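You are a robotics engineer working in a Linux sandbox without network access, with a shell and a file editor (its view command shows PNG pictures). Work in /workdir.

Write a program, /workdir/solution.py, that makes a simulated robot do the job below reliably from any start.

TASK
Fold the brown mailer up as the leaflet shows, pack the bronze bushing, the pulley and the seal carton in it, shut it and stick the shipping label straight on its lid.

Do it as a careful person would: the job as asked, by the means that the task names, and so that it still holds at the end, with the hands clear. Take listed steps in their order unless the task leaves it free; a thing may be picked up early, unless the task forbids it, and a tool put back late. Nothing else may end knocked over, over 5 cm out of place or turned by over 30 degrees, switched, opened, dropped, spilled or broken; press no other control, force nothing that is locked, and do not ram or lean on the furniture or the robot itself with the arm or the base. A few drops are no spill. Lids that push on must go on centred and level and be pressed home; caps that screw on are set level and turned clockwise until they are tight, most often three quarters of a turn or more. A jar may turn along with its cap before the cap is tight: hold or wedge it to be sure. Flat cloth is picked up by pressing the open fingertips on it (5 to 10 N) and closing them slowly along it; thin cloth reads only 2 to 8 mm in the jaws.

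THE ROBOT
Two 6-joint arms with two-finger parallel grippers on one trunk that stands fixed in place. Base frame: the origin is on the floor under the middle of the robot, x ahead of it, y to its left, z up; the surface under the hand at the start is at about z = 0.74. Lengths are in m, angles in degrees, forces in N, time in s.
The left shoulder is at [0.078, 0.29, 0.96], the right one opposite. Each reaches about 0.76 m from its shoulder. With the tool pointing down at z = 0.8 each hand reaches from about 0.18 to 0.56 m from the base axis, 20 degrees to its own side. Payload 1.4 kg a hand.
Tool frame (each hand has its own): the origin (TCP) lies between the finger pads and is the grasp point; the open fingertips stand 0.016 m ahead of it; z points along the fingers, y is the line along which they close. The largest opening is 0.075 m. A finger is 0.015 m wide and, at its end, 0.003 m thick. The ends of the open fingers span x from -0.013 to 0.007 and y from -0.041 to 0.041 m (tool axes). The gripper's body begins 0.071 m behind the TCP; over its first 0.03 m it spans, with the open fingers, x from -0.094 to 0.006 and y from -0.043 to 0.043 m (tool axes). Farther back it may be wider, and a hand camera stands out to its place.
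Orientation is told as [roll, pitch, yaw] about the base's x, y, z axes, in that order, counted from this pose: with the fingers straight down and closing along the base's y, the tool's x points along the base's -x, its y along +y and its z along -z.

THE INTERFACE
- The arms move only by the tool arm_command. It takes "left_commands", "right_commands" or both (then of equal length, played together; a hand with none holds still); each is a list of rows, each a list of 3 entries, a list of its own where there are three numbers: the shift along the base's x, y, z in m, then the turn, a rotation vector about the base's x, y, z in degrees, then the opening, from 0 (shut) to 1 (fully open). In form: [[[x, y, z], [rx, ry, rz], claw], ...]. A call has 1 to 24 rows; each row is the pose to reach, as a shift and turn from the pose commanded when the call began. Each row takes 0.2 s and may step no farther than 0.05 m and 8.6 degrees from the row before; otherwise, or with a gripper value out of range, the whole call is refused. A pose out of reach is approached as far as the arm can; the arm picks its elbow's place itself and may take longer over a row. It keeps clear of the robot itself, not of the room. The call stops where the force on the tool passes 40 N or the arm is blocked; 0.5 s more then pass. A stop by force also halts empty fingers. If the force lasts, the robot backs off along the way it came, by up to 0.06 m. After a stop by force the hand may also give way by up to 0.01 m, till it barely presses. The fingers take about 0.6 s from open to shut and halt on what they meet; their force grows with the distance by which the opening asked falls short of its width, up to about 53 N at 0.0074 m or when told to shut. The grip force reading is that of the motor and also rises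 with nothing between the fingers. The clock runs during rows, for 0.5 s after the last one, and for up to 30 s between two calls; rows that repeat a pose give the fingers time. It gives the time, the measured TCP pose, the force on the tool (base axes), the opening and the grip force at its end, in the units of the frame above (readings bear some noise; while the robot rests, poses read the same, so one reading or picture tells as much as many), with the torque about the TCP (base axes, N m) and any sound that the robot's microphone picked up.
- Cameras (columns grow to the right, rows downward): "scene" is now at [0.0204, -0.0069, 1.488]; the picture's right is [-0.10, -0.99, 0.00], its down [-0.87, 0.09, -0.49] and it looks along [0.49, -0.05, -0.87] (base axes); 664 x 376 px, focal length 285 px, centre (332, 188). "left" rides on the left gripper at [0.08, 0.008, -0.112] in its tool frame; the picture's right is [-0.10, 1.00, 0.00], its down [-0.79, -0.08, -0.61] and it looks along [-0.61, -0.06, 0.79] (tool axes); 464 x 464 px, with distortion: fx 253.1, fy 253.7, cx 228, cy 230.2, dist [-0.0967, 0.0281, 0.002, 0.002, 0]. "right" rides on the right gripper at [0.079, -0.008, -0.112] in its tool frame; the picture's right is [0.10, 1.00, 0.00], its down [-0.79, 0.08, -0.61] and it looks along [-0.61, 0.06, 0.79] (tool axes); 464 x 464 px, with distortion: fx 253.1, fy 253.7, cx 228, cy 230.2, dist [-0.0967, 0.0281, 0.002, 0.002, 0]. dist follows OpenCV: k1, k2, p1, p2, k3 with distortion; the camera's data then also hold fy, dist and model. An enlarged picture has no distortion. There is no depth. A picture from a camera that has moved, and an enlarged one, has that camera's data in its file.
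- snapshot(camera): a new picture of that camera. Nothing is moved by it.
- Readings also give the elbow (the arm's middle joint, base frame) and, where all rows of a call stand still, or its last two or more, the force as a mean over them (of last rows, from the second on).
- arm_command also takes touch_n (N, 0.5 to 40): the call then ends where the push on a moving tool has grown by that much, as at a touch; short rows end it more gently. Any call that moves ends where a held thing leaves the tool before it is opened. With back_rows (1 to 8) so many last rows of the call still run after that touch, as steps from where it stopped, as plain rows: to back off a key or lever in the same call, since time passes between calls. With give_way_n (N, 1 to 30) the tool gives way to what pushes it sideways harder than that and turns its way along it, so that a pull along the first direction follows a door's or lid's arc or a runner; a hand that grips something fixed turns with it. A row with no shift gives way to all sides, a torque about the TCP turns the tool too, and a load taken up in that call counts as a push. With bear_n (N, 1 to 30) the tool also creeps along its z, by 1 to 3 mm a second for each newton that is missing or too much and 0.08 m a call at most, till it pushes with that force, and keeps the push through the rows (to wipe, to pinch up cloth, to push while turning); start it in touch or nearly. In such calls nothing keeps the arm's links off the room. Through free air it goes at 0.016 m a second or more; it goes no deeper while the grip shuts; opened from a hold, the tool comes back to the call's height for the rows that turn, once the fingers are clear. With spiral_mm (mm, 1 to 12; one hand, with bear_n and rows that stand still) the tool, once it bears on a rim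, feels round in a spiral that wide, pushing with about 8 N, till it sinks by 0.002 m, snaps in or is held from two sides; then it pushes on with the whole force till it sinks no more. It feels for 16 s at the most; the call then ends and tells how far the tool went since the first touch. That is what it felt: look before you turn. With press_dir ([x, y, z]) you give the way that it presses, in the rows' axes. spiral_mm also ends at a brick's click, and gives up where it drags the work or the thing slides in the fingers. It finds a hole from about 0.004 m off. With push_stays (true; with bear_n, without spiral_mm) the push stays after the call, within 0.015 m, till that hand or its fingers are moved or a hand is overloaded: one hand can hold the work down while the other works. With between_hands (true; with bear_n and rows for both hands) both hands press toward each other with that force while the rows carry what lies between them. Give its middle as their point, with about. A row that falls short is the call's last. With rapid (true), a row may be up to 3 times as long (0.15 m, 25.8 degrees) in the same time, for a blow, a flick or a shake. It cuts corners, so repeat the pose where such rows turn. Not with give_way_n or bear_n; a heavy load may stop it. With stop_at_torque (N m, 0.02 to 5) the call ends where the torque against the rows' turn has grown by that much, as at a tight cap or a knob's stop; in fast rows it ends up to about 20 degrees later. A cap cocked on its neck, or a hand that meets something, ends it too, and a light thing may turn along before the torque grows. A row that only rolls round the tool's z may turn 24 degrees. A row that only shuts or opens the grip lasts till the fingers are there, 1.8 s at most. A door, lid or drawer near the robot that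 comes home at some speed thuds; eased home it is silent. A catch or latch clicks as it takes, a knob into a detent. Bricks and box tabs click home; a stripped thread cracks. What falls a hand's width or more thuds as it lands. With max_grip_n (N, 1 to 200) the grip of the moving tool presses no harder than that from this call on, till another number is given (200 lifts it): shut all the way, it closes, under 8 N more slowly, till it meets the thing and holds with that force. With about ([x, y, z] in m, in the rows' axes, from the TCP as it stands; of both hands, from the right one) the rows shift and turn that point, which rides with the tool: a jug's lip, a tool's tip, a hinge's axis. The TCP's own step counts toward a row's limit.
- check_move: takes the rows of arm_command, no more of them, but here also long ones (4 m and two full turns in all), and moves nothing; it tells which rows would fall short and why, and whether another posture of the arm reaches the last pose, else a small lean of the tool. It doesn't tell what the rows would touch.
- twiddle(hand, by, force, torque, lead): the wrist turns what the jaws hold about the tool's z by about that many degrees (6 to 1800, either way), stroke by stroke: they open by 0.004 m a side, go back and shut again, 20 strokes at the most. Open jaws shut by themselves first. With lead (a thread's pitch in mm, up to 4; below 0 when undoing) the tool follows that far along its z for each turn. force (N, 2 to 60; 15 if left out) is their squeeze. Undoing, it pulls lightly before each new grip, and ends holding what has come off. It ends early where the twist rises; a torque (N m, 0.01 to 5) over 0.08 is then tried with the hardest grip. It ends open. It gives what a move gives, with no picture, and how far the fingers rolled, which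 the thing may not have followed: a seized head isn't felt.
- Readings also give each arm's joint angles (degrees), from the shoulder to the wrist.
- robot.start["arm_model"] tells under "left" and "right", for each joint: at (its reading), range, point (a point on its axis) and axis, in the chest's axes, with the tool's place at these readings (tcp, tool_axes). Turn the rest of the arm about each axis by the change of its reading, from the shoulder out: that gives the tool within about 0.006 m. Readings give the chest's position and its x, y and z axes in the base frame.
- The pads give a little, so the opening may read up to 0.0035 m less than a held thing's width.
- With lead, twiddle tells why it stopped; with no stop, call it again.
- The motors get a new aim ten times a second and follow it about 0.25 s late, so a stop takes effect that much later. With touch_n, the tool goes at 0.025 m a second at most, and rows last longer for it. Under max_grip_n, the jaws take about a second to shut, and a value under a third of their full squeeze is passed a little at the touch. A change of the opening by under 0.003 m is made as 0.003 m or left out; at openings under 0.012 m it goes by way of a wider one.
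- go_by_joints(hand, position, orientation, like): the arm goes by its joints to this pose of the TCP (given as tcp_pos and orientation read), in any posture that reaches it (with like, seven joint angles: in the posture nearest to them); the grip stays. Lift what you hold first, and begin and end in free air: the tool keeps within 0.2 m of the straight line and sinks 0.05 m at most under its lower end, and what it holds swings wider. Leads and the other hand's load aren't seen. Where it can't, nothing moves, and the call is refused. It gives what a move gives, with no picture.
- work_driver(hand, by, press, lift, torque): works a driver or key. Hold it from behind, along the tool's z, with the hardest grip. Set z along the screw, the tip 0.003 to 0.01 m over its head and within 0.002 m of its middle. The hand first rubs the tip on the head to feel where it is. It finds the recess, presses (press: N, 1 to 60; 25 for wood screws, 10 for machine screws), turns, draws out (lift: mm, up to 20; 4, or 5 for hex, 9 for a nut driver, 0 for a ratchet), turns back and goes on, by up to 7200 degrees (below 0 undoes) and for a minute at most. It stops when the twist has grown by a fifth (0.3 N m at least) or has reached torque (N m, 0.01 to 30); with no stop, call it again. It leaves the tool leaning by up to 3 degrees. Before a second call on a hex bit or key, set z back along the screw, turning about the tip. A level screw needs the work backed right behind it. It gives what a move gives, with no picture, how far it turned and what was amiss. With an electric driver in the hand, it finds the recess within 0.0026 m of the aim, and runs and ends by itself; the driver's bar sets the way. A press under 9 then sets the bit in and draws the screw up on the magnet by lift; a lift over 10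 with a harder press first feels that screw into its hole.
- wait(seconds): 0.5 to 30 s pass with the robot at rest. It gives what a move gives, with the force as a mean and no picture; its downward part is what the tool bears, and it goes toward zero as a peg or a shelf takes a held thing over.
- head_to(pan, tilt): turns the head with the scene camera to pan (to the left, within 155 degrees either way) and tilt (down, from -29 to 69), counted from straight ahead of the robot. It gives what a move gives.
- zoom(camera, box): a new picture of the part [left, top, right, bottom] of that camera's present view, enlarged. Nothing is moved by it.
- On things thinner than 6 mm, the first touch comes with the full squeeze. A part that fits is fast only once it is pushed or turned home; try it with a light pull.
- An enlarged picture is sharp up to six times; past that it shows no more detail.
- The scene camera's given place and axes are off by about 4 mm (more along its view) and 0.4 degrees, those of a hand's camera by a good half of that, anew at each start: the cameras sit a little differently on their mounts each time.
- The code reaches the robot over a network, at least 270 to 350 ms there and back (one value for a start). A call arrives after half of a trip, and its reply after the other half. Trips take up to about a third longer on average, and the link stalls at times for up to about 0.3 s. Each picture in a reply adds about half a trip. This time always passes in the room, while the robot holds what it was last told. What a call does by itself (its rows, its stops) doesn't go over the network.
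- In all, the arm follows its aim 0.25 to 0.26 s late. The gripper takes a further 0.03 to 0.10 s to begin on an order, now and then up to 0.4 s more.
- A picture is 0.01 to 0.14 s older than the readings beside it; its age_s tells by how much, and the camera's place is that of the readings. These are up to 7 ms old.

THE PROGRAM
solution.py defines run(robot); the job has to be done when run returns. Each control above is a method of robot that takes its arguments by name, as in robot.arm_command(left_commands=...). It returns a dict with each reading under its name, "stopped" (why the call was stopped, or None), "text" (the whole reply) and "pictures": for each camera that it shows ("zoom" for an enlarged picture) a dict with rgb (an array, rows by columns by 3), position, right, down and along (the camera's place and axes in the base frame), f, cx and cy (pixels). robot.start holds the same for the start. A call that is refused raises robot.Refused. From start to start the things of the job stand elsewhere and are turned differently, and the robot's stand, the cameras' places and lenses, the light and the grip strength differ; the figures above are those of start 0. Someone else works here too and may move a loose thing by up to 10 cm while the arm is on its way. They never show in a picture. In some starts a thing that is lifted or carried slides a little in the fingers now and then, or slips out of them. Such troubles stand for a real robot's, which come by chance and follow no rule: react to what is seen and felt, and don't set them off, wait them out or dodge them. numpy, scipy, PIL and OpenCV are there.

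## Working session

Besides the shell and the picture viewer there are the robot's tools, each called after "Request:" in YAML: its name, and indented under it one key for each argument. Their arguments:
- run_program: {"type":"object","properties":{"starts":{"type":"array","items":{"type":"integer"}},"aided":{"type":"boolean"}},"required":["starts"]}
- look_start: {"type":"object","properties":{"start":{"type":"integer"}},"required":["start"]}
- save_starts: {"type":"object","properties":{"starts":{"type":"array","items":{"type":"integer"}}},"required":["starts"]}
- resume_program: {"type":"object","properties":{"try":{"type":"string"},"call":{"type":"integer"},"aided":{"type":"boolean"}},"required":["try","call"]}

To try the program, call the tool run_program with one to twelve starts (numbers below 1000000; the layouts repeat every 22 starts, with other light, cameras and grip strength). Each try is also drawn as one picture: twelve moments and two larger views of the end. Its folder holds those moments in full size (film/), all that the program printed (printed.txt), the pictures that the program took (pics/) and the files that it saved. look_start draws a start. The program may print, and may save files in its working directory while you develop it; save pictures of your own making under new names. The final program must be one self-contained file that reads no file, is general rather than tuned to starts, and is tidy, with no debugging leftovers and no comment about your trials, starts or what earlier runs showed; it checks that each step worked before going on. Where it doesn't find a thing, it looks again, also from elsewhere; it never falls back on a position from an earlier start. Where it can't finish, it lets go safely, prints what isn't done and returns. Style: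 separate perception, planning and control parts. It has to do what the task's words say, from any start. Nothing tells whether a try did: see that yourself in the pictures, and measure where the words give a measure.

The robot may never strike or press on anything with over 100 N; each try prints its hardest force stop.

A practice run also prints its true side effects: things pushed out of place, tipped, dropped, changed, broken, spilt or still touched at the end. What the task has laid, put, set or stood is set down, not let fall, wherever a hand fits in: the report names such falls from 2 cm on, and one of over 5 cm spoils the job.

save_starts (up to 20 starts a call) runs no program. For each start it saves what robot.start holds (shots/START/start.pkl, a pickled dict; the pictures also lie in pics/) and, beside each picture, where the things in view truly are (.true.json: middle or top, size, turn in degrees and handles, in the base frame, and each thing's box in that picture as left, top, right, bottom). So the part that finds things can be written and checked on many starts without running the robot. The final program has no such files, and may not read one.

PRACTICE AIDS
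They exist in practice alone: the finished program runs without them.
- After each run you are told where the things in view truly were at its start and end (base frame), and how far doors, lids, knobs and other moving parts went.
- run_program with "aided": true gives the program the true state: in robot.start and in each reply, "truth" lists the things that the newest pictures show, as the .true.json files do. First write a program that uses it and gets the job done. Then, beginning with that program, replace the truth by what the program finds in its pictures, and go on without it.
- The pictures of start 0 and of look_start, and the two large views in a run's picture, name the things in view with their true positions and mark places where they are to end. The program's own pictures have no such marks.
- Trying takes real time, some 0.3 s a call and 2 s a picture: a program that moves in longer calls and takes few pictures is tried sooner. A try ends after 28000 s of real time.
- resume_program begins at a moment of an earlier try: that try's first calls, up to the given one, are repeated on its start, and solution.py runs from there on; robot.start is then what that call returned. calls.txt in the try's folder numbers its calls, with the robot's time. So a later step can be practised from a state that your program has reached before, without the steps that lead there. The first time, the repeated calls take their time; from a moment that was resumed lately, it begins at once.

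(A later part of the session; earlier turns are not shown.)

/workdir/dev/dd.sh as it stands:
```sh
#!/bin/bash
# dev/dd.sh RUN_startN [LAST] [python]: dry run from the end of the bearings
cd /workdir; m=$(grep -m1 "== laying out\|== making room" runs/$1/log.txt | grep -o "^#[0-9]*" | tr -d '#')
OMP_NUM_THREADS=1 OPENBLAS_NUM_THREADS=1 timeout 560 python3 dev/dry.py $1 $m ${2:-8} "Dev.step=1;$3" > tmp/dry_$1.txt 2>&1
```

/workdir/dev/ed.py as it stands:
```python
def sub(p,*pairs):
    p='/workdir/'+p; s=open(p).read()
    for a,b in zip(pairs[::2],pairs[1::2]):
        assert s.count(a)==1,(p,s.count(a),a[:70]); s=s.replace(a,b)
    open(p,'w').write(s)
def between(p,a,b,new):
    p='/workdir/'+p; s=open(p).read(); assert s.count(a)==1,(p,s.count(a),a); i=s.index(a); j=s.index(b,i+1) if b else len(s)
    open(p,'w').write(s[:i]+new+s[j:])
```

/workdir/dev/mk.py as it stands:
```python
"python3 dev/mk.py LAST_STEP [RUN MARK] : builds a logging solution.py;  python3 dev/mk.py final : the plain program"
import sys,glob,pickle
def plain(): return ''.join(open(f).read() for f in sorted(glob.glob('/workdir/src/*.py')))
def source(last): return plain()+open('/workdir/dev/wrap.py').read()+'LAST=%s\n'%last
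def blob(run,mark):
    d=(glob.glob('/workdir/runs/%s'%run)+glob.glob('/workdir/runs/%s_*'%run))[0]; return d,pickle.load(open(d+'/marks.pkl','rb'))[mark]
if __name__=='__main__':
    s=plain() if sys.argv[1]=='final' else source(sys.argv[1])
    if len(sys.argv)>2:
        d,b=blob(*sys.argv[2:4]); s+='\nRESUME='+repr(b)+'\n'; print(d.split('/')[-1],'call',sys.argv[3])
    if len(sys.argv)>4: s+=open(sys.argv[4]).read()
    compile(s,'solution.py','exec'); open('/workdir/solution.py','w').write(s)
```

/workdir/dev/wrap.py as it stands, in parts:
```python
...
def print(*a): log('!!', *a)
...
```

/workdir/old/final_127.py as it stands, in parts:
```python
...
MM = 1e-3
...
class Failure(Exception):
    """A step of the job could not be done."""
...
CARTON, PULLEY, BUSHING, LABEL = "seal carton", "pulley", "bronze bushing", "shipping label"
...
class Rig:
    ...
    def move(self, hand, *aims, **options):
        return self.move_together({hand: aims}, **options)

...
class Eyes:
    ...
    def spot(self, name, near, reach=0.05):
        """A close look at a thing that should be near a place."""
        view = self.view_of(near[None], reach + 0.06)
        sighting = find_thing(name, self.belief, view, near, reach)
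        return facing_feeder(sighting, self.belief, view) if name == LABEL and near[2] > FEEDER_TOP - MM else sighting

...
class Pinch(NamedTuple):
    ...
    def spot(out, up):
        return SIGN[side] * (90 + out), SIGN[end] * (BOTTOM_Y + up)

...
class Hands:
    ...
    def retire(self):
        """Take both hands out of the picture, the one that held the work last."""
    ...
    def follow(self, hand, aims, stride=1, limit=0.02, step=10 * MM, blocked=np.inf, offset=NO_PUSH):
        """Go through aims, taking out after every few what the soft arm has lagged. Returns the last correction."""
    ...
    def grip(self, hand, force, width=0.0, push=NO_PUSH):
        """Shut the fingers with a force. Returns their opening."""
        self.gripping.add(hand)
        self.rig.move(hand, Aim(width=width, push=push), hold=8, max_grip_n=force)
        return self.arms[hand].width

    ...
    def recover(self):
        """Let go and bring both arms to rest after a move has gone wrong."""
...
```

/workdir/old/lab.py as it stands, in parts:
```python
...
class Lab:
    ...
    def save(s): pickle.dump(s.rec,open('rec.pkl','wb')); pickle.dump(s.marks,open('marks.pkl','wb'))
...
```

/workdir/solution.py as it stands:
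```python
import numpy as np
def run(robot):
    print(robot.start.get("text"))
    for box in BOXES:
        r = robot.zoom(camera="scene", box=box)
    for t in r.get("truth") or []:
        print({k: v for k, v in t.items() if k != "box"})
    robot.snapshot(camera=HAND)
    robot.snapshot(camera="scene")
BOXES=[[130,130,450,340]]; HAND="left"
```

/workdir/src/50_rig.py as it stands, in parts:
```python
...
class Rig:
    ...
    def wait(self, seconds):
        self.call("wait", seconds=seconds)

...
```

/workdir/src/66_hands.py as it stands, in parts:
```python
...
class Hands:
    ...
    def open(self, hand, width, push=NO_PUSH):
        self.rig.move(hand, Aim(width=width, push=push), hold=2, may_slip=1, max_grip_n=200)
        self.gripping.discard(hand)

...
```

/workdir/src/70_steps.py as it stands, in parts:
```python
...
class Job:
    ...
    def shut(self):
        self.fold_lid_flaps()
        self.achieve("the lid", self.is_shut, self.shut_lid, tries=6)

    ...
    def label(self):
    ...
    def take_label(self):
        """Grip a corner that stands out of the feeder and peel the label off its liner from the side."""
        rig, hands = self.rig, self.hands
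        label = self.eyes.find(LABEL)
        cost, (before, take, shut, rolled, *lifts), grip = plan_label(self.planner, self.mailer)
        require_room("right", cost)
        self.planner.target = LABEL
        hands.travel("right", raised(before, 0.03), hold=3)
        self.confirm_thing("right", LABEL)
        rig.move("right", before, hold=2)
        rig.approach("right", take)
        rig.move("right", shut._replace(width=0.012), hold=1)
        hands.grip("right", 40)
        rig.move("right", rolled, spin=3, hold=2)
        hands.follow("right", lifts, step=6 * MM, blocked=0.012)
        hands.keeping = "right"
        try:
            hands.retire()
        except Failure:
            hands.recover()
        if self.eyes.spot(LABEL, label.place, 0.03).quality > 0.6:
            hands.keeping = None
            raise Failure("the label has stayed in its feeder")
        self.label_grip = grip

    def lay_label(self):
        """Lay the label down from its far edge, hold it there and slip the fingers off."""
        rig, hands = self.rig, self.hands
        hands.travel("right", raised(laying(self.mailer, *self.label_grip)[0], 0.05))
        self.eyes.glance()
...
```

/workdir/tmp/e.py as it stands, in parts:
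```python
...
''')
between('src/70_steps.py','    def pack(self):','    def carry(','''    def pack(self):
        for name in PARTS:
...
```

```bash
cd /workdir && (dev/dd.sh 119_start222 8 "job.belief.table.front=0.374" &  dev/dd.sh 123_start420 8 "job.belief.table.front=0.37"; wait); for r in 119_start222 123_start420; do grep -E "cost|!!|FAIL|CRASH|FINI|Error" tmp/dry_$r.txt | awk '{$1=$1};1' | cut -c1-90 | tr '\n' '|'; echo; echo; grep -E "cost" runs/$r/log.txt | awk '{$1=$1};1' | cut -c1-90 | grep -v "^plan\|^label" | tr '\n' '|'; echo; echo; done
```

```text
cost left 13 best_option<best_option|carry lean 28 cost 12.6|carry lean 0 cost 0.0|pinch left [-30. 214.] z [0.17, 0.0, -0.98] tilt 52 cost 2.1|pinch left [ 40. -52.] z [0.5, 0.0, -0.87] tilt 52 cost 3.2|cost left 9 stroke<held_stroke|cost left 9 stroke<held_stroke|plan left z [0.0, 0.0, -1.0] x [-1.0, -0.0, 0.0] cost 0.0|cost left 11 stroke<held_stroke|cost left 11 stroke<held_stroke|cost right 9 stroke<held_stroke|cost right 9 stroke<held_stroke|pinch right [163. -28.] z [-0.0, 0.5, -0.87] tilt 36 cost 5.4|plan left z [0.0, 0.0, -1.0] x [-1.0, 0.0, 0.0] cost 0.0|cost left 9 hold<held_stroke|pinch left [-163. -28.] z [0.0, 0.34, -0.94] tilt 36 cost 5.8|cost right 17 hold<held_stroke|cost left 8 stroke<held_stroke|plan left z [0.0, 0.0, -1.0] x [-1.0, 0.0, 0.0] cost 0.0|cost left 12 best_option<best_option|plan left z [0.87, -0.08, -0.49] x [-0.5, -0.1, -0.9] cost 12.0|cost left 12 best_option<best_option|plan left z [0.87, -0.08, -0.49] x [-0.5, -0.1, -0.9] cost 12.0|plan right z [-0.94, -0.12, -0.32] x [0.3, -0.3, -0.9] cost 7.2|plan right z [-0.94, -0.12, -0.32] x [0.3, -0.3, -0.9] cost 7.2|carry lean 0 cost 5.9|cost left 8 best_option<best_option|carry lean 0 cost 8.1|carry lean 0 cost 0.4|plan left z [0.5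, 0.15, -0.85] x [-0.9, 0.1, -0.5] cost 3.8|label at yaw -90 [0, 52, 1] take lean 45 cost 0.4|label at yaw -65 [0, 52, 1] take lean 45 cost 0.4|label at yaw -90 [0, 52, 1] take lean 45 cost 0.4|

carry lean 28 cost 12.6|carry lean 0 cost 0.0|pinch left [-30. 214.] z [0.17, -0.0, -0.98] tilt 52 cost 2.1|pinch left [ 40. -52.] z [0.34, -0.0, -0.94] tilt 52 cost 2.6|pinch right [163. -28.] z [-0.0, 0.34, -0.94] tilt 36 cost 6.5|pinch left [-163. -28.] z [0.0, 0.34, -0.94] tilt 36 cost 6.0|carry lean 0 cost 7.3|carry lean 0 cost 8.3|carry lean 0 cost 2.1|

cost left 13 best_option<best_option|carry lean 28 cost 12.6|carry lean 0 cost 0.0|pinch left [-30. 214.] z [0.17, 0.0, -0.98] tilt 52 cost 2.1|pinch left [ 40. -52.] z [0.5, 0.0, -0.87] tilt 52 cost 3.2|cost left 9 stroke<held_stroke|cost left 9 stroke<held_stroke|plan left z [0.0, 0.0, -1.0] x [-1.0, -0.0, 0.0] cost 0.0|cost left 11 stroke<held_stroke|cost left 11 stroke<held_stroke|cost right 9 stroke<held_stroke|cost right 9 stroke<held_stroke|pinch right [163. -28.] z [0.0, 0.34, -0.94] tilt 36 cost 5.5|plan left z [0.0, 0.0, -1.0] x [-1.0, 0.0, 0.0] cost 0.0|cost left 9 hold<held_stroke|pinch left [-163. -28.] z [0.0, 0.34, -0.94] tilt 36 cost 5.8|cost right 17 hold<held_stroke|cost left 9 stroke<held_stroke|plan left z [0.0, 0.0, -1.0] x [-1.0, 0.0, 0.0] cost 0.0|cost left 11 best_option<best_option|plan left z [0.87, -0.08, -0.49] x [-0.5, -0.1, -0.9] cost 11.5|cost left 11 best_option<best_option|plan left z [0.87, -0.08, -0.49] x [-0.5, -0.1, -0.9] cost 11.5|plan right z [-0.94, -0.12, -0.32] x [0.3, -0.3, -0.9] cost 5.2|plan right z [-0.94, -0.12, -0.32] x [0.3, -0.3, -0.9] cost 5.2|carry lean 0 cost 5.8|carry lean 0 cost 7.9|carry lean 0 cost 0.4|plan left z [0.5, 0.15, -0.85] x [-0.9, 0.1, -0.5] cost 3.8|label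 at yaw -90 [0, 52, 1] take lean 45 cost 0.4|label at yaw -65 [0, 52, 1] take lean 45 cost 0.4|label at yaw -90 [0, 52, 1] take lean 45 cost 0.4|

carry lean 28 cost 12.6|carry lean 0 cost 0.0|pinch left [-30. 214.] z [0.17, 0.0, -0.98] tilt 52 cost 2.1|pinch left [ 40. -52.] z [0.34, 0.0, -0.94] tilt 52 cost 2.7|pinch right [163. -28.] z [0.0, 0.34, -0.94] tilt 36 cost 10.2|pinch left [-163. -28.] z [-0.0, 0.34, -0.94] tilt 36 cost 7.5|carry lean 0 cost 7.3|carry lean 0 cost 8.3|carry lean 0 cost 1.7|
```

```bash
cd /workdir && cat > dev/probe2.py <<'EOF'
import numpy as np
def say(tag, r):
    print(tag, r.get("time_s"), r.get("right_tcp_pos"), r.get("right_orientation"), r.get("right_contact_force"), r.get("right_gripper_width"), r.get("right_gripper_force"), (r.get("stopped") or "")[:90])
def see(robot):
    r = robot.zoom(camera="scene", box=[380, 175, 490, 245])
    print([(t["centre"], t["yaw"], t.get("tilt"), t.get("foot_top_z")) for t in r.get("truth") or [] if "label" in t["name"]])
    robot.zoom(camera="right", box=[150, 130, 310, 270])
def rows(robot, width, n, **k):
    r = robot.arm_command(right_commands=[[[0, 0, 0], [0, 0, 0], width / 0.075]] * n, **k); say("w%s %s" % (width, k), r); return r
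EOF
(cat dev/probe2.py; cat <<'EOF'
def run(robot):
    say("start", robot.start)
    rows(robot, 0, 9, max_grip_n=40)
    see(robot)
EOF
) > solution.py
```

```text
(no output)
```

Request:
resume_program:
  try: "128_start643"
  call: 800
  aided: true

```text
start 643: the program ran to its end; ended at 1930 s after 3 calls; force stops 1, the hardest at 125 N; side effects: mp label is still touched; picture: runs/130_start643/film.png
truly, at the start (base frame, m): brown mailer middle [0.353, 0.16, 0.741], turned -91.0 degrees; bronze bushing middle [0.293, 0.471, 0.749], turned 61.0 degrees; brown mailer inside top [0.357, 0.16, 0.743], turned -91.0 degrees; pulley middle [0.457, 0.446, 0.748], turned 45.0 degrees; seal carton middle [0.604, 0.356, 0.748], turned 109.0 degrees; shipping label middle [0.375, -0.267, 0.815], turned -94.0 degrees; brown mailer left front ear middle [0.274, 0.275, 0.741], turned to -0.0 degrees (shut 90.0, open 0.0); label feeder middle [0.423, -0.27, 0.777], turned -94.0 degrees; brown mailer left outer wall middle [0.356, 0.285, 0.741], turned to -0.0 degrees (shut 90.0, open 0.0); brown mailer left wall top middle [0.357, 0.32, 0.741], turned to -0.0 degrees (shut 90.0, open 0.0); brown mailer left inner wall middle [0.358, 0.354, 0.741], turned to -0.0 degrees (shut 90.0, open 0.0); brown mailer front wall middle [0.27, 0.162, 0.741], turned to 0.0 degrees (shut 90.0, open 0.0); brown mailer left back ear middle [0.437, 0.271, 0.741], turned to 0.0 degrees (shut 90.0, open 0.0); brown mailer back wall middle [0.436, 0.158, 0.741], turned to -0.0 degrees (shut 90.0, open 0.0); brown mailer right front ear middle [0.269, 0.05, 0.741], turned to -0.0 degrees (shut 90.0, open 0.0); brown mailer left lid wing middle [0.52, 0.261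, 0.741], turned to 0.0 degrees (shut 90.0, open 0.0)
truly, at the end (base frame, m): brown mailer middle [0.408, 0.028, 0.741], turned -89.0 degrees; bronze bushing middle [0.42, 0.081, 0.752], turned 41.0 degrees; brown mailer inside top [0.412, 0.028, 0.743], turned -89.0 degrees; pulley middle [0.413, -0.016, 0.751], turned 152.0 degrees; seal carton middle [0.405, 0.035, 0.751], turned 82.0 degrees; shipping label middle [0.382, -0.265, 0.825], turned -93.0 degrees; label feeder middle [0.437, -0.267, 0.777], turned -95.0 degrees; brown mailer right wall top middle [0.41, -0.062, 0.805], turned to 80.4 degrees (shut 90.0, open 0.0); brown mailer right front ear middle [0.381, -0.063, 0.772], turned to 89.5 degrees (shut 90.0, open 0.0); brown mailer right outer wall middle [0.41, -0.066, 0.773], turned to 89.6 degrees (shut 90.0, open 0.0); brown mailer right inner wall middle [0.41, -0.059, 0.775], turned to 98.8 degrees (shut 90.0, open 0.0); brown mailer right lid wing middle [0.411, -0.052, 0.779], turned to 95.8 degrees (shut 90.0, open 0.0); brown mailer right back ear middle [0.438, -0.062, 0.771], turned to 89.5 degrees (shut 90.0, open 0.0); brown mailer front wall middle [0.356, 0.026, 0.773], turned to 89.2 degrees (shut 90.0, open 0.0); brown mailer tuck flap middle [0.359, 0.027, 0.772], turned to 88.1 degrees (shut 90.0, open 0.0); brown mailer lid middle [0.408, 0.028, 0.802], turned to 91.5 degrees (shut 90.0, open 0.0)
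truly, parts that move: brown mailer left front ear turns from 90 (shut) to 0 (open) degrees: -0 at the start, -78.7 to 172 on the way, 89.5 at the end; brown mailer left outer wall turns from 90 (shut) to 0 (open) degrees: -0 at the start, -0.1 to 90.6 on the way, 89.6 at the end; brown mailer left wall top turns from 90 (shut) to 0 (open) degrees: -0 at the start, -1.1 to 98 on the way, 81.6 at the end; brown mailer left inner wall turns from 90 (shut) to 0 (open) degrees: -0 at the start, -0.1 to 105.8 on the way, 97.6 at the end; brown mailer front wall turns from 90 (shut) to 0 (open) degrees: 0 at the start, 0 to 162.9 on the way, 89.2 at the end; brown mailer left back ear turns from 90 (shut) to 0 (open) degrees: 0 at the start, -65.4 to 172 on the way, 89.5 at the end; brown mailer back wall turns from 90 (shut) to 0 (open) degrees: -0 at the start, -0.1 to 158.4 on the way, 91.2 at the end; brown mailer right front ear turns from 90 (shut) to 0 (open) degrees: -0 at the start, -78.7 to 172 on the way, 89.5 at the end
start 1927.1 [0.3501, -0.2398, 0.8256] [-43.7, 6.3, 80.6] [-0.7, 0.7, -2.6] 0.012 0.1 
w0 {'max_grip_n': 40} 1929.2 [0.3566, -0.2367, 0.8298] [-44.6, 5.4, 80.8] [0.4, -0.3, -0.2] 0.0002 25.6 stopped in row 5 (right hand): the force on the tool passed its limit at 125 N (the readin
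[([0.382, -0.265, 0.825], -93.0, 7, [0.815, 0.835]), ([0.437, -0.267, 0.777], -95.0, 0, [0.74, 0.815])]
```

```bash
cd /workdir; ls runs | tail -3; ls runs/130_start643/pics; (cat dev/probe2.py; cat <<'EOF'
def run(robot):
    say("start", robot.start)
    see(robot)
    rows(robot, 0, 1, max_grip_n=40)
    see(robot)
    rows(robot, 0, 3)
    see(robot)
EOF
) > solution.py
```

```text
128_start647
129_start640
130_start643
868_zoom.json
868_zoom.png
869_zoom.json
869_zoom.png
```

Request:
resume_program:
  try: "128_start643"
  call: 800
  aided: true

```text
start 643: the program ran to its end; ended at 1934 s after 8 calls; force stops 0; side effects: mp label is still touched; picture: runs/131_start643/film.png
truly, at the start (base frame, m): brown mailer middle [0.353, 0.16, 0.741], turned -91.0 degrees; bronze bushing middle [0.293, 0.471, 0.749], turned 61.0 degrees; brown mailer inside top [0.357, 0.16, 0.743], turned -91.0 degrees; pulley middle [0.457, 0.446, 0.748], turned 45.0 degrees; seal carton middle [0.604, 0.356, 0.748], turned 109.0 degrees; shipping label middle [0.375, -0.267, 0.815], turned -94.0 degrees; brown mailer left front ear middle [0.274, 0.275, 0.741], turned to -0.0 degrees (shut 90.0, open 0.0); label feeder middle [0.423, -0.27, 0.777], turned -94.0 degrees; brown mailer left outer wall middle [0.356, 0.285, 0.741], turned to -0.0 degrees (shut 90.0, open 0.0); brown mailer left wall top middle [0.357, 0.32, 0.741], turned to -0.0 degrees (shut 90.0, open 0.0); brown mailer left inner wall middle [0.358, 0.354, 0.741], turned to -0.0 degrees (shut 90.0, open 0.0); brown mailer front wall middle [0.27, 0.162, 0.741], turned to 0.0 degrees (shut 90.0, open 0.0); brown mailer left back ear middle [0.437, 0.271, 0.741], turned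 to 0.0 degrees (shut 90.0, open 0.0); brown mailer back wall middle [0.436, 0.158, 0.741], turned to -0.0 degrees (shut 90.0, open 0.0); brown mailer right front ear middle [0.269, 0.05, 0.741], turned to -0.0 degrees (shut 90.0, open 0.0); brown mailer left lid wing middle [0.52, 0.261, 0.741], turned to 0.0 degrees (shut 90.0, open 0.0)
truly, at the end (base frame, m): shipping label middle [0.375, -0.267, 0.824], turned -94.0 degrees; label feeder middle [0.423, -0.27, 0.777], turned -94.0 degrees; brown mailer right wall top middle [0.41, -0.062, 0.805], turned to 80.4 degrees (shut 90.0, open 0.0); brown mailer right outer wall middle [0.41, -0.066, 0.773], turned to 89.6 degrees (shut 90.0, open 0.0); brown mailer right inner wall middle [0.41, -0.059, 0.775], turned to 98.8 degrees (shut 90.0, open 0.0); brown mailer front wall middle [0.356, 0.026, 0.773], turned to 89.2 degrees (shut 90.0, open 0.0); brown mailer lid middle [0.408, 0.028, 0.802], turned to 91.5 degrees (shut 90.0, open 0.0); brown mailer left inner wall middle [0.406, 0.114, 0.775], turned to 97.6 degrees (shut 90.0, open 0.0); brown mailer left wall top middle [0.406, 0.118, 0.805], turned to 81.6 degrees (shut 90.0, open 0.0)
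truly, parts that move: brown mailer left front ear turns from 90 (shut) to 0 (open) degrees: -0 at the start, -0 to -0 on the way, -0 at the end; brown mailer left outer wall turns from 90 (shut) to 0 (open) degrees: -0 at the start, -0 to -0 on the way, -0 at the end; brown mailer left wall top turns from 90 (shut) to 0 (open) degrees: -0 at the start, -0 to 81.6 on the way, 81.6 at the end; brown mailer left inner wall turns from 90 (shut) to 0 (open) degrees: -0 at the start, -0 to 97.6 on the way, 97.6 at the end; brown mailer front wall turns from 90 (shut) to 0 (open) degrees: 0 at the start, 0 to 89.2 on the way, 89.2 at the end; brown mailer left back ear turns from 90 (shut) to 0 (open) degrees: 0 at the start, 0 to 0 on the way, 0 at the end; brown mailer back wall turns from 90 (shut) to 0 (open) degrees: -0 at the start, -0 to -0 on the way, -0 at the end; brown mailer right front ear turns from 90 (shut) to 0 (open) degrees: -0 at the start, -0 to -0 on the way, -0 at the end
start 1927.1 [0.3501, -0.2398, 0.8256] [-43.7, 6.3, 80.6] [-0.7, 0.7, -2.6] 0.012 0.1 
[([0.375, -0.267, 0.82], -94.0, 0, [0.815, 0.826]), ([0.423, -0.27, 0.777], -94.0, 0, [0.74, 0.815])]
w0 {'max_grip_n': 40} 1929.8 [0.3511, -0.2402, 0.8272] [-43.8, 6.6, 80.8] [-1.0, 0.6, 1.1] 0.0002 25.4 
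[([0.375, -0.267, 0.824], -94.0, 0, [0.815, 0.832]), ([0.423, -0.27, 0.777], -94.0, 0, [0.74, 0.815])]
w0 {} 1932.4 [0.3511, -0.2402, 0.8272] [-43.8, 6.7, 80.8] [-0.8, 0.4, -0.1] 0.0002 25.3 
[([0.375, -0.267, 0.824], -94.0, 0, [0.815, 0.832]), ([0.423, -0.27, 0.777], -94.0, 0, [0.74, 0.815])]
```

```bash
cd /workdir && python3 - <<'EOF'
import glob
from PIL import Image
fs=sorted(glob.glob('runs/131_start643/pics/*.png'))[:4]+sorted(glob.glob('runs/130_start643/pics/*.png'))
m=Image.new('RGB',(1100,376*3))
for k,f in enumerate(fs):
    im=Image.open(f).convert('RGB'); im.thumbnail((664,376)); m.paste(im,(k%2*664,k//2*376))
m.save('tmp/a.png')
EOF
(cat dev/probe2.py; cat <<'EOF'
def cmd(robot, width, n, **k): return robot.arm_command(right_commands=[[[0, 0, 0], [0, 0, 0], width / 0.075]] * n, **k)
def run(robot):
    robot.wait(seconds=0.5); out=[]
    for k in range(30):
        r = cmd(robot, 0, 9, max_grip_n=40); out.append(round(float(np.linalg.norm(r["right_contact_force"])), 1))
        if r["stopped"]: say("STOP %d" % k, r); break
        r = cmd(robot, 0.012, 1)
        if r["stopped"]: say("STOP open %d" % k, r); break
    print(out); see(robot)
EOF
) > solution.py
```

```text
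(no output)
```

View /workdir/tmp/a.png

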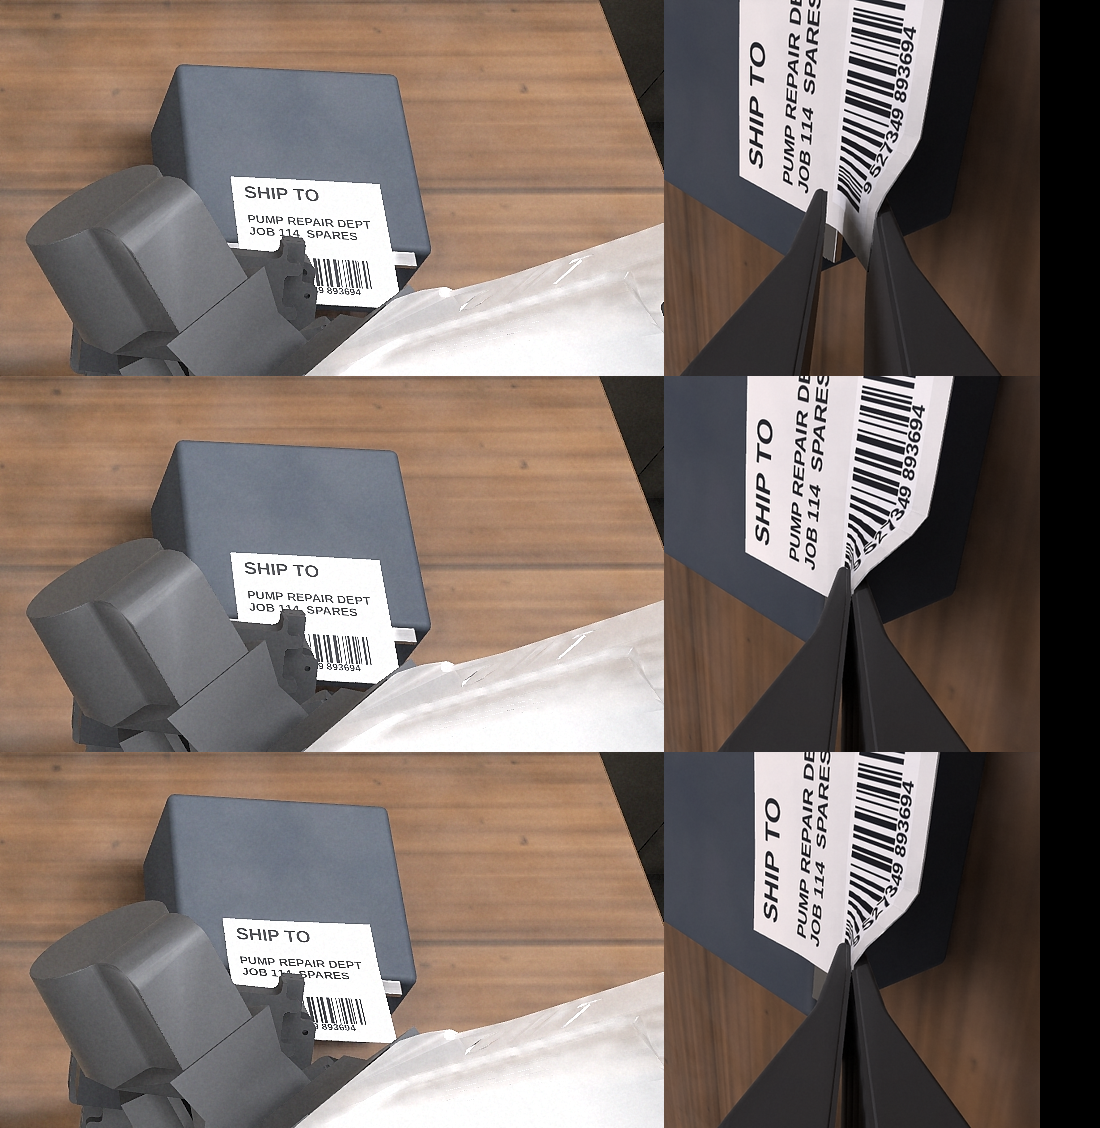

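Request:
resume_program:
  try: "128_start643"
  call: 800
  aided: true

```text
start 643: the program ran to its end; ended at 2133 s after 63 calls; force stops 0; side effects: mp label is still touched; picture: runs/132_start643/film.png
truly, at the start (base frame, m): brown mailer middle [0.353, 0.16, 0.741], turned -91.0 degrees; bronze bushing middle [0.293, 0.471, 0.749], turned 61.0 degrees; brown mailer inside top [0.357, 0.16, 0.743], turned -91.0 degrees; pulley middle [0.457, 0.446, 0.748], turned 45.0 degrees; seal carton middle [0.604, 0.356, 0.748], turned 109.0 degrees; shipping label middle [0.375, -0.267, 0.815], turned -94.0 degrees; brown mailer left front ear middle [0.274, 0.275, 0.741], turned to -0.0 degrees (shut 90.0, open 0.0); label feeder middle [0.423, -0.27, 0.777], turned -94.0 degrees; brown mailer left outer wall middle [0.356, 0.285, 0.741], turned to -0.0 degrees (shut 90.0, open 0.0); brown mailer left wall top middle [0.357, 0.32, 0.741], turned to -0.0 degrees (shut 90.0, open 0.0); brown mailer left inner wall middle [0.358, 0.354, 0.741], turned to -0.0 degrees (shut 90.0, open 0.0); brown mailer front wall middle [0.27, 0.162, 0.741], turned to 0.0 degrees (shut 90.0, open 0.0); brown mailer left back ear middle [0.437, 0.271, 0.741], turned to 0.0 degrees (shut 90.0, open 0.0); brown mailer back wall middle [0.436, 0.158, 0.741], turned to -0.0 degrees (shut 90.0, open 0.0); brown mailer right front ear middle [0.269, 0.05, 0.741], turned to -0.0 degrees (shut 90.0, open 0.0); brown mailer left lid wing middle [0.52, 0.261, 0.741], turned to 0.0 degrees (shut 90.0, open 0.0)
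truly, at the end (base frame, m): shipping label middle [0.379, -0.266, 0.822], turned -90.0 degrees; label feeder middle [0.423, -0.27, 0.777], turned -94.0 degrees; brown mailer right wall top middle [0.41, -0.062, 0.805], turned to 80.4 degrees (shut 90.0, open 0.0); brown mailer right outer wall middle [0.41, -0.066, 0.773], turned to 89.6 degrees (shut 90.0, open 0.0); brown mailer right inner wall middle [0.41, -0.059, 0.775], turned to 98.8 degrees (shut 90.0, open 0.0); brown mailer front wall middle [0.356, 0.026, 0.773], turned to 89.2 degrees (shut 90.0, open 0.0); brown mailer lid middle [0.408, 0.028, 0.802], turned to 91.5 degrees (shut 90.0, open 0.0); brown mailer left wall top middle [0.406, 0.118, 0.805], turned to 81.6 degrees (shut 90.0, open 0.0); brown mailer left inner wall middle [0.406, 0.114, 0.775], turned to 97.6 degrees (shut 90.0, open 0.0)
truly, parts that move: brown mailer left front ear turns from 90 (shut) to 0 (open) degrees: -0 at the start, -0 to -0 on the way, -0 at the end; brown mailer left outer wall turns from 90 (shut) to 0 (open) degrees: -0 at the start, -0 to -0 on the way, -0 at the end; brown mailer left wall top turns from 90 (shut) to 0 (open) degrees: -0 at the start, -0 to 81.6 on the way, 81.6 at the end; brown mailer left inner wall turns from 90 (shut) to 0 (open) degrees: -0 at the start, -0 to 97.6 on the way, 97.6 at the end; brown mailer front wall turns from 90 (shut) to 0 (open) degrees: 0 at the start, 0 to 89.2 on the way, 89.2 at the end; brown mailer left back ear turns from 90 (shut) to 0 (open) degrees: 0 at the start, 0 to 0 on the way, 0 at the end; brown mailer back wall turns from 90 (shut) to 0 (open) degrees: -0 at the start, -0 to -0 on the way, -0 at the end; brown mailer right front ear turns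 from 90 (shut) to 0 (open) degrees: -0 at the start, -0 to -0 on the way, -0 at the end
[0.5, 0.6, 1.0, 1.0, 0.7, 0.4, 0.5, 0.1, 0.8, 0.7, 1.2, 0.5, 1.3, 1.3, 0.5, 1.0, 1.2, 1.5, 0.9, 1.0, 1.1, 1.1, 0.9, 0.4, 0.6, 0.6, 0.2, 0.9, 0.5, 1.6]
[([0.379, -0.266, 0.822], -90.0, 5, [0.815, 0.83]), ([0.423, -0.27, 0.777], -94.0, 0, [0.74, 0.815])]
```

```bash
cd /workdir && (cat dev/probe2.py; cat <<'EOF'
import re
def cmd(robot, width, n, **k): return robot.arm_command(right_commands=[[[0, 0, 0.0002 * (j % 2)], [0, 0, 0], width / 0.075] for j in range(n)], **k)
def run(robot):
    robot.wait(seconds=0.7); t = robot.start["time_s"]
    for k in range(16):
        out = []
        for force in ((6, 20) if k % 2 == 0 else (40,)):
            r = cmd(robot, 0, 9, max_grip_n=force, touch_n=3)
            out.append((force, round(r["time_s"] - t, 1), r["right_gripper_width"], r["right_gripper_force"], (r["stopped"] or "")[11:80])); t = r["time_s"]
        print(out)
        r = cmd(robot, 0.012, 1, max_grip_n=200); t = r["time_s"]
    see(robot)
EOF
) > solution.py
```

```text
(no output)
```

Request:
resume_program:
  try: "128_start643"
  call: 800
  aided: true

```text
start 643: the program ran to its end; ended at 2025 s after 43 calls; force stops 0; side effects: mp label is still touched; picture: runs/133_start643/film.png
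truly, at the start (base frame, m): brown mailer middle [0.353, 0.16, 0.741], turned -91.0 degrees; bronze bushing middle [0.293, 0.471, 0.749], turned 61.0 degrees; brown mailer inside top [0.357, 0.16, 0.743], turned -91.0 degrees; pulley middle [0.457, 0.446, 0.748], turned 45.0 degrees; seal carton middle [0.604, 0.356, 0.748], turned 109.0 degrees; shipping label middle [0.375, -0.267, 0.815], turned -94.0 degrees; brown mailer left front ear middle [0.274, 0.275, 0.741], turned to -0.0 degrees (shut 90.0, open 0.0); label feeder middle [0.423, -0.27, 0.777], turned -94.0 degrees; brown mailer left outer wall middle [0.356, 0.285, 0.741], turned to -0.0 degrees (shut 90.0, open 0.0); brown mailer left wall top middle [0.357, 0.32, 0.741], turned to -0.0 degrees (shut 90.0, open 0.0); brown mailer left inner wall middle [0.358, 0.354, 0.741], turned to -0.0 degrees (shut 90.0, open 0.0); brown mailer front wall middle [0.27, 0.162, 0.741], turned to 0.0 degrees (shut 90.0, open 0.0); brown mailer left back ear middle [0.437, 0.271, 0.741], turned to 0.0 degrees (shut 90.0, open 0.0); brown mailer back wall middle [0.436, 0.158, 0.741], turned to -0.0 degrees (shut 90.0, open 0.0); brown mailer right front ear middle [0.269, 0.05, 0.741], turned to -0.0 degrees (shut 90.0, open 0.0); brown mailer left lid wing middle [0.52, 0.261, 0.741], turned to 0.0 degrees (shut 90.0, open 0.0)
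truly, at the end (base frame, m): shipping label middle [0.376, -0.267, 0.822], turned -94.0 degrees; label feeder middle [0.423, -0.27, 0.777], turned -94.0 degrees; brown mailer right wall top middle [0.41, -0.062, 0.805], turned to 80.4 degrees (shut 90.0, open 0.0); brown mailer right outer wall middle [0.41, -0.066, 0.773], turned to 89.6 degrees (shut 90.0, open 0.0); brown mailer right inner wall middle [0.41, -0.059, 0.775], turned to 98.8 degrees (shut 90.0, open 0.0); brown mailer front wall middle [0.356, 0.026, 0.773], turned to 89.2 degrees (shut 90.0, open 0.0); brown mailer lid middle [0.408, 0.028, 0.802], turned to 91.5 degrees (shut 90.0, open 0.0); brown mailer left inner wall middle [0.406, 0.114, 0.775], turned to 97.6 degrees (shut 90.0, open 0.0); brown mailer left wall top middle [0.406, 0.118, 0.805], turned to 81.6 degrees (shut 90.0, open 0.0)
truly, parts that move: brown mailer left front ear turns from 90 (shut) to 0 (open) degrees: -0 at the start, -0 to -0 on the way, -0 at the end; brown mailer left outer wall turns from 90 (shut) to 0 (open) degrees: -0 at the start, -0 to -0 on the way, -0 at the end; brown mailer left wall top turns from 90 (shut) to 0 (open) degrees: -0 at the start, -0 to 81.6 on the way, 81.6 at the end; brown mailer left inner wall turns from 90 (shut) to 0 (open) degrees: -0 at the start, -0 to 97.6 on the way, 97.6 at the end; brown mailer front wall turns from 90 (shut) to 0 (open) degrees: 0 at the start, 0 to 89.2 on the way, 89.2 at the end; brown mailer left back ear turns from 90 (shut) to 0 (open) degrees: 0 at the start, 0 to 0 on the way, 0 at the end; brown mailer back wall turns from 90 (shut) to 0 (open) degrees: -0 at the start, -0 to -0 on the way, -0 at the end; brown mailer right front ear turns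 from 90 (shut) to 0 (open) degrees: -0 at the start, -0 to -0 on the way, -0 at the end
[(6, 9.0, 0.0005, 2.8, ''), (20, 2.7, 0.0005, 3.1, '')]
[(40, 1.4, 0.0005, 15.5, 'row 1 (right hand): the force on the tool changed by as much as was a')]
[(6, 2.9, 0.0, 60.0, ''), (20, 2.8, 0.0, 60.1, '')]
[(40, 7.5, 0.0005, 19.7, '')]
[(6, 2.8, 0.0, 60.0, ''), (20, 2.7, 0.0, 59.9, '')]
[(40, 3.1, 0.0002, 24.9, '')]
[(6, 2.9, 0.0, 60.1, ''), (20, 2.7, 0.0, 59.8, '')]
[(40, 3.2, 0.0002, 23.8, '')]
[(6, 1.5, 0.0, 60.1, 'row 1 (right hand): the force on the tool changed by as much as was a'), (20, 2.7, 0.0, 60.0, '')]
[(40, 2.9, 0.0005, 3.4, '')]
[(6, 2.8, 0.0, 59.8, ''), (20, 2.7, 0.0, 59.7, '')]
[(40, 3.1, 0.0002, 24.7, '')]
[(6, 2.9, 0.0, 59.4, ''), (20, 2.7, 0.0, 60.1, '')]
[(40, 2.8, 0.0002, 24.1, '')]
[(6, 3.1, 0.0, 60.5, ''), (20, 2.7, 0.0, 59.9, '')]
[(40, 2.9, 0.0002, 19.8, '')]
[([0.376, -0.267, 0.822], -94.0, 0, [0.815, 0.829]), ([0.423, -0.27, 0.777], -94.0, 0, [0.74, 0.815])]
```

```bash
cd /workdir && python3 - <<'EOF'
import sys; sys.path.insert(0,'dev')
from ed import sub
sub('src/70_steps.py','''        rig.move("right", shut._replace(width=0.012), hold=1)
        hands.grip("right", 40)
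        rig.move("right", rolled, spin=3, hold=2)
        hands.follow("right", lifts, step=6 * MM, blocked=0.012)
        hands.keeping = "right"
        try:
            hands.retire()
        except Failure:
            hands.recover()
        if self.eyes.spot(LABEL, label.place, 0.03).quality > 0.6:
            hands.keeping = None
            raise Failure("the label has stayed in its feeder")
        self.label_grip = grip
''','''        rig.move("right", shut._replace(width=0.012), hold=1)
        try:
            with contextlib.suppress(Stopped):  # a jolt as the jaws shut is no reason to let the label go
                hands.grip("right", 40)
            rig.move("right", rolled, spin=3, hold=2)
            hands.follow("right", lifts, step=6 * MM, blocked=0.012)
            hands.keeping = "right"
            hands.retire()
        except Failure as trouble:
            print(f"Trouble with peeling the label off: {trouble}")
            hands.recover()
        if self.eyes.spot(LABEL, label.place, 0.03).quality > 0.6:
            hands.keeping = None
            raise Failure("the label has stayed in its feeder")
        if "right" not in hands.gripping:  # its glue has kept it on an opened finger
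            hands.grip("right", 40)
        hands.keeping, self.label_grip = "right", grip
''')
EOF
python3 dev/mk.py final; python3 -m pyflakes solution.py 2>&1 | head; cat dev/ends.py; python3 dev/ends.py 128; for d in runs/128_*; do echo "$d: $(cut -c1-110 $d/printed.txt | tr '\n' '|')"; done | cut -c1-420; diff <(cat old/final_127.py) solution.py | grep -c '^[<>]'
```

```text
python3.13: No module named pyflakes
import sys,glob,os
from PIL import Image,ImageDraw
run=sys.argv[1]; ds=sorted(glob.glob('/workdir/runs/%s_start*'%run)); W,H=330,250
m=Image.new('RGB',(W*6,H*((len(ds)+2)//3)))
for k,d in enumerate(ds):
    fs=sorted(glob.glob(d+'/pics/*.png'),key=lambda f:int(os.path.basename(f).split('_')[0]))
    r=max(i for i,f in enumerate(fs) if f.endswith('_left.png'))
    nums=[int(os.path.basename(f).split('_')[0]) for f in fs]
    js=[i for i in range(r+3,len(fs)) if nums[i]-nums[i-3]==3 and not any(f.endswith('_right.png') for f in fs[r:i+1])]
    if not js: print(d,[os.path.basename(f) for f in fs[r:r+14]])
    j=max(js or [r+4])
    for c,f in enumerate((fs[j-1],fs[-2])):
        im=Image.open(f).convert('RGB'); im.thumbnail((W,H)); ImageDraw.Draw(im).text((3,3),d.split('start')[-1],fill='yellow')
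        m.paste(im,((k%3*2+c)*W,k//3*H))
m.save('/workdir/tmp/a.png')
/workdir/runs/128_start640 ['098_left.png', '123_zoom.png', '125_zoom.png', '128_zoom.png', '133_zoom.png', '143_zoom.png', '148_zoom.png', '156_zoom.png', '158_zoom.png', '168_zoom.png', '172_zoom.png', '176_zoom.png', '183_zoom.png', '185_zoom.png']
runs/128_start638: The mailer is folded, packed, shut and labelled.|
runs/128_start639: The mailer is folded, packed, shut and labelled.|
runs/128_start640: Trouble with the right side wall: stopped in row 4 (left hand): the force on the tool passed its limit at 40 N|Trouble with the left side wall: the mailer does not look as it should|Stopped: the mailer does not look as it should. Not done: rolling the side walls, folding the tuck flap and th|
runs/128_start641: The mailer is folded, packed, shut and labelled.|
runs/128_start642: The mailer is folded, packed, shut and labelled.|
runs/128_start643: Trouble with the left side wall: the left hand is held up|Trouble with taking the label: stopped in row 5 (right hand): the force on the tool passed its limit at 125 N |Trouble with taking the label: the right hand has no room for its work|Trouble with taking the label: the right hand has no room for its work|Trouble with taking the label: the right hand has no room for its work|Trouble with taking
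runs/128_start644: The mailer is folded, packed, shut and labelled.|
runs/128_start645: Trouble with the front wall: stopped in row 12 (left hand): the force on the tool passed its limit at 40 N (th|Trouble with the left side wall: the left hand is held up|The mailer is folded, packed, shut and labelled.|
runs/128_start646: The mailer is folded, packed, shut and labelled.|
runs/128_start647: The mailer is folded, packed, shut and labelled.|
41
```

View /workdir/tmp/a.png

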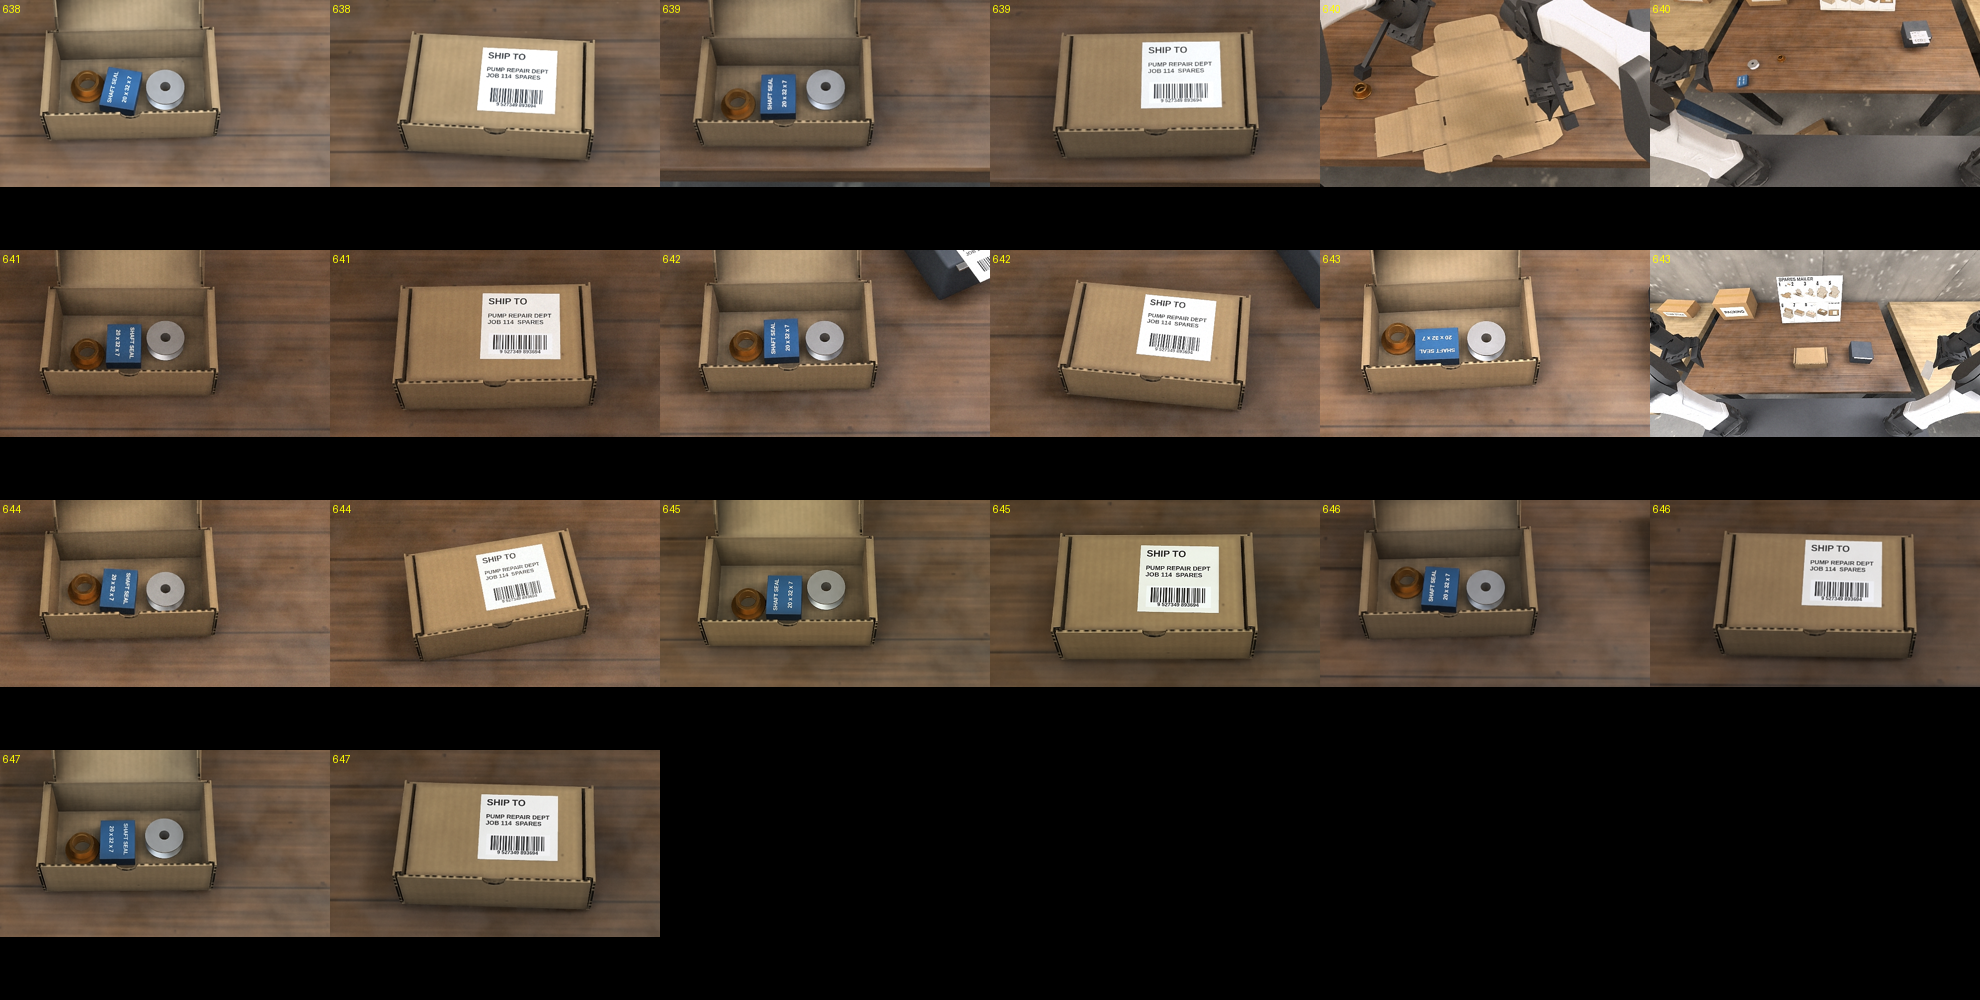

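```bash
cd /workdir && dev/dd.sh 120_start225 8; grep -E "!!|FAIL|CRASH|FINI|Error" tmp/dry_120_start225.txt | cut -c1-150; tail -5 tmp/dry_120_start225.txt | cut -c1-150; python3 dev/mk.py final; cp solution.py old/final_134.py; cp -r src old/src_134
```

```text
#558 > taking the label
  label at yaw -90 [8, 52, 1] take lean 46 cost 0.8
#569 > laying the label
#584 > pressing the label on
ok 603 68 s
```

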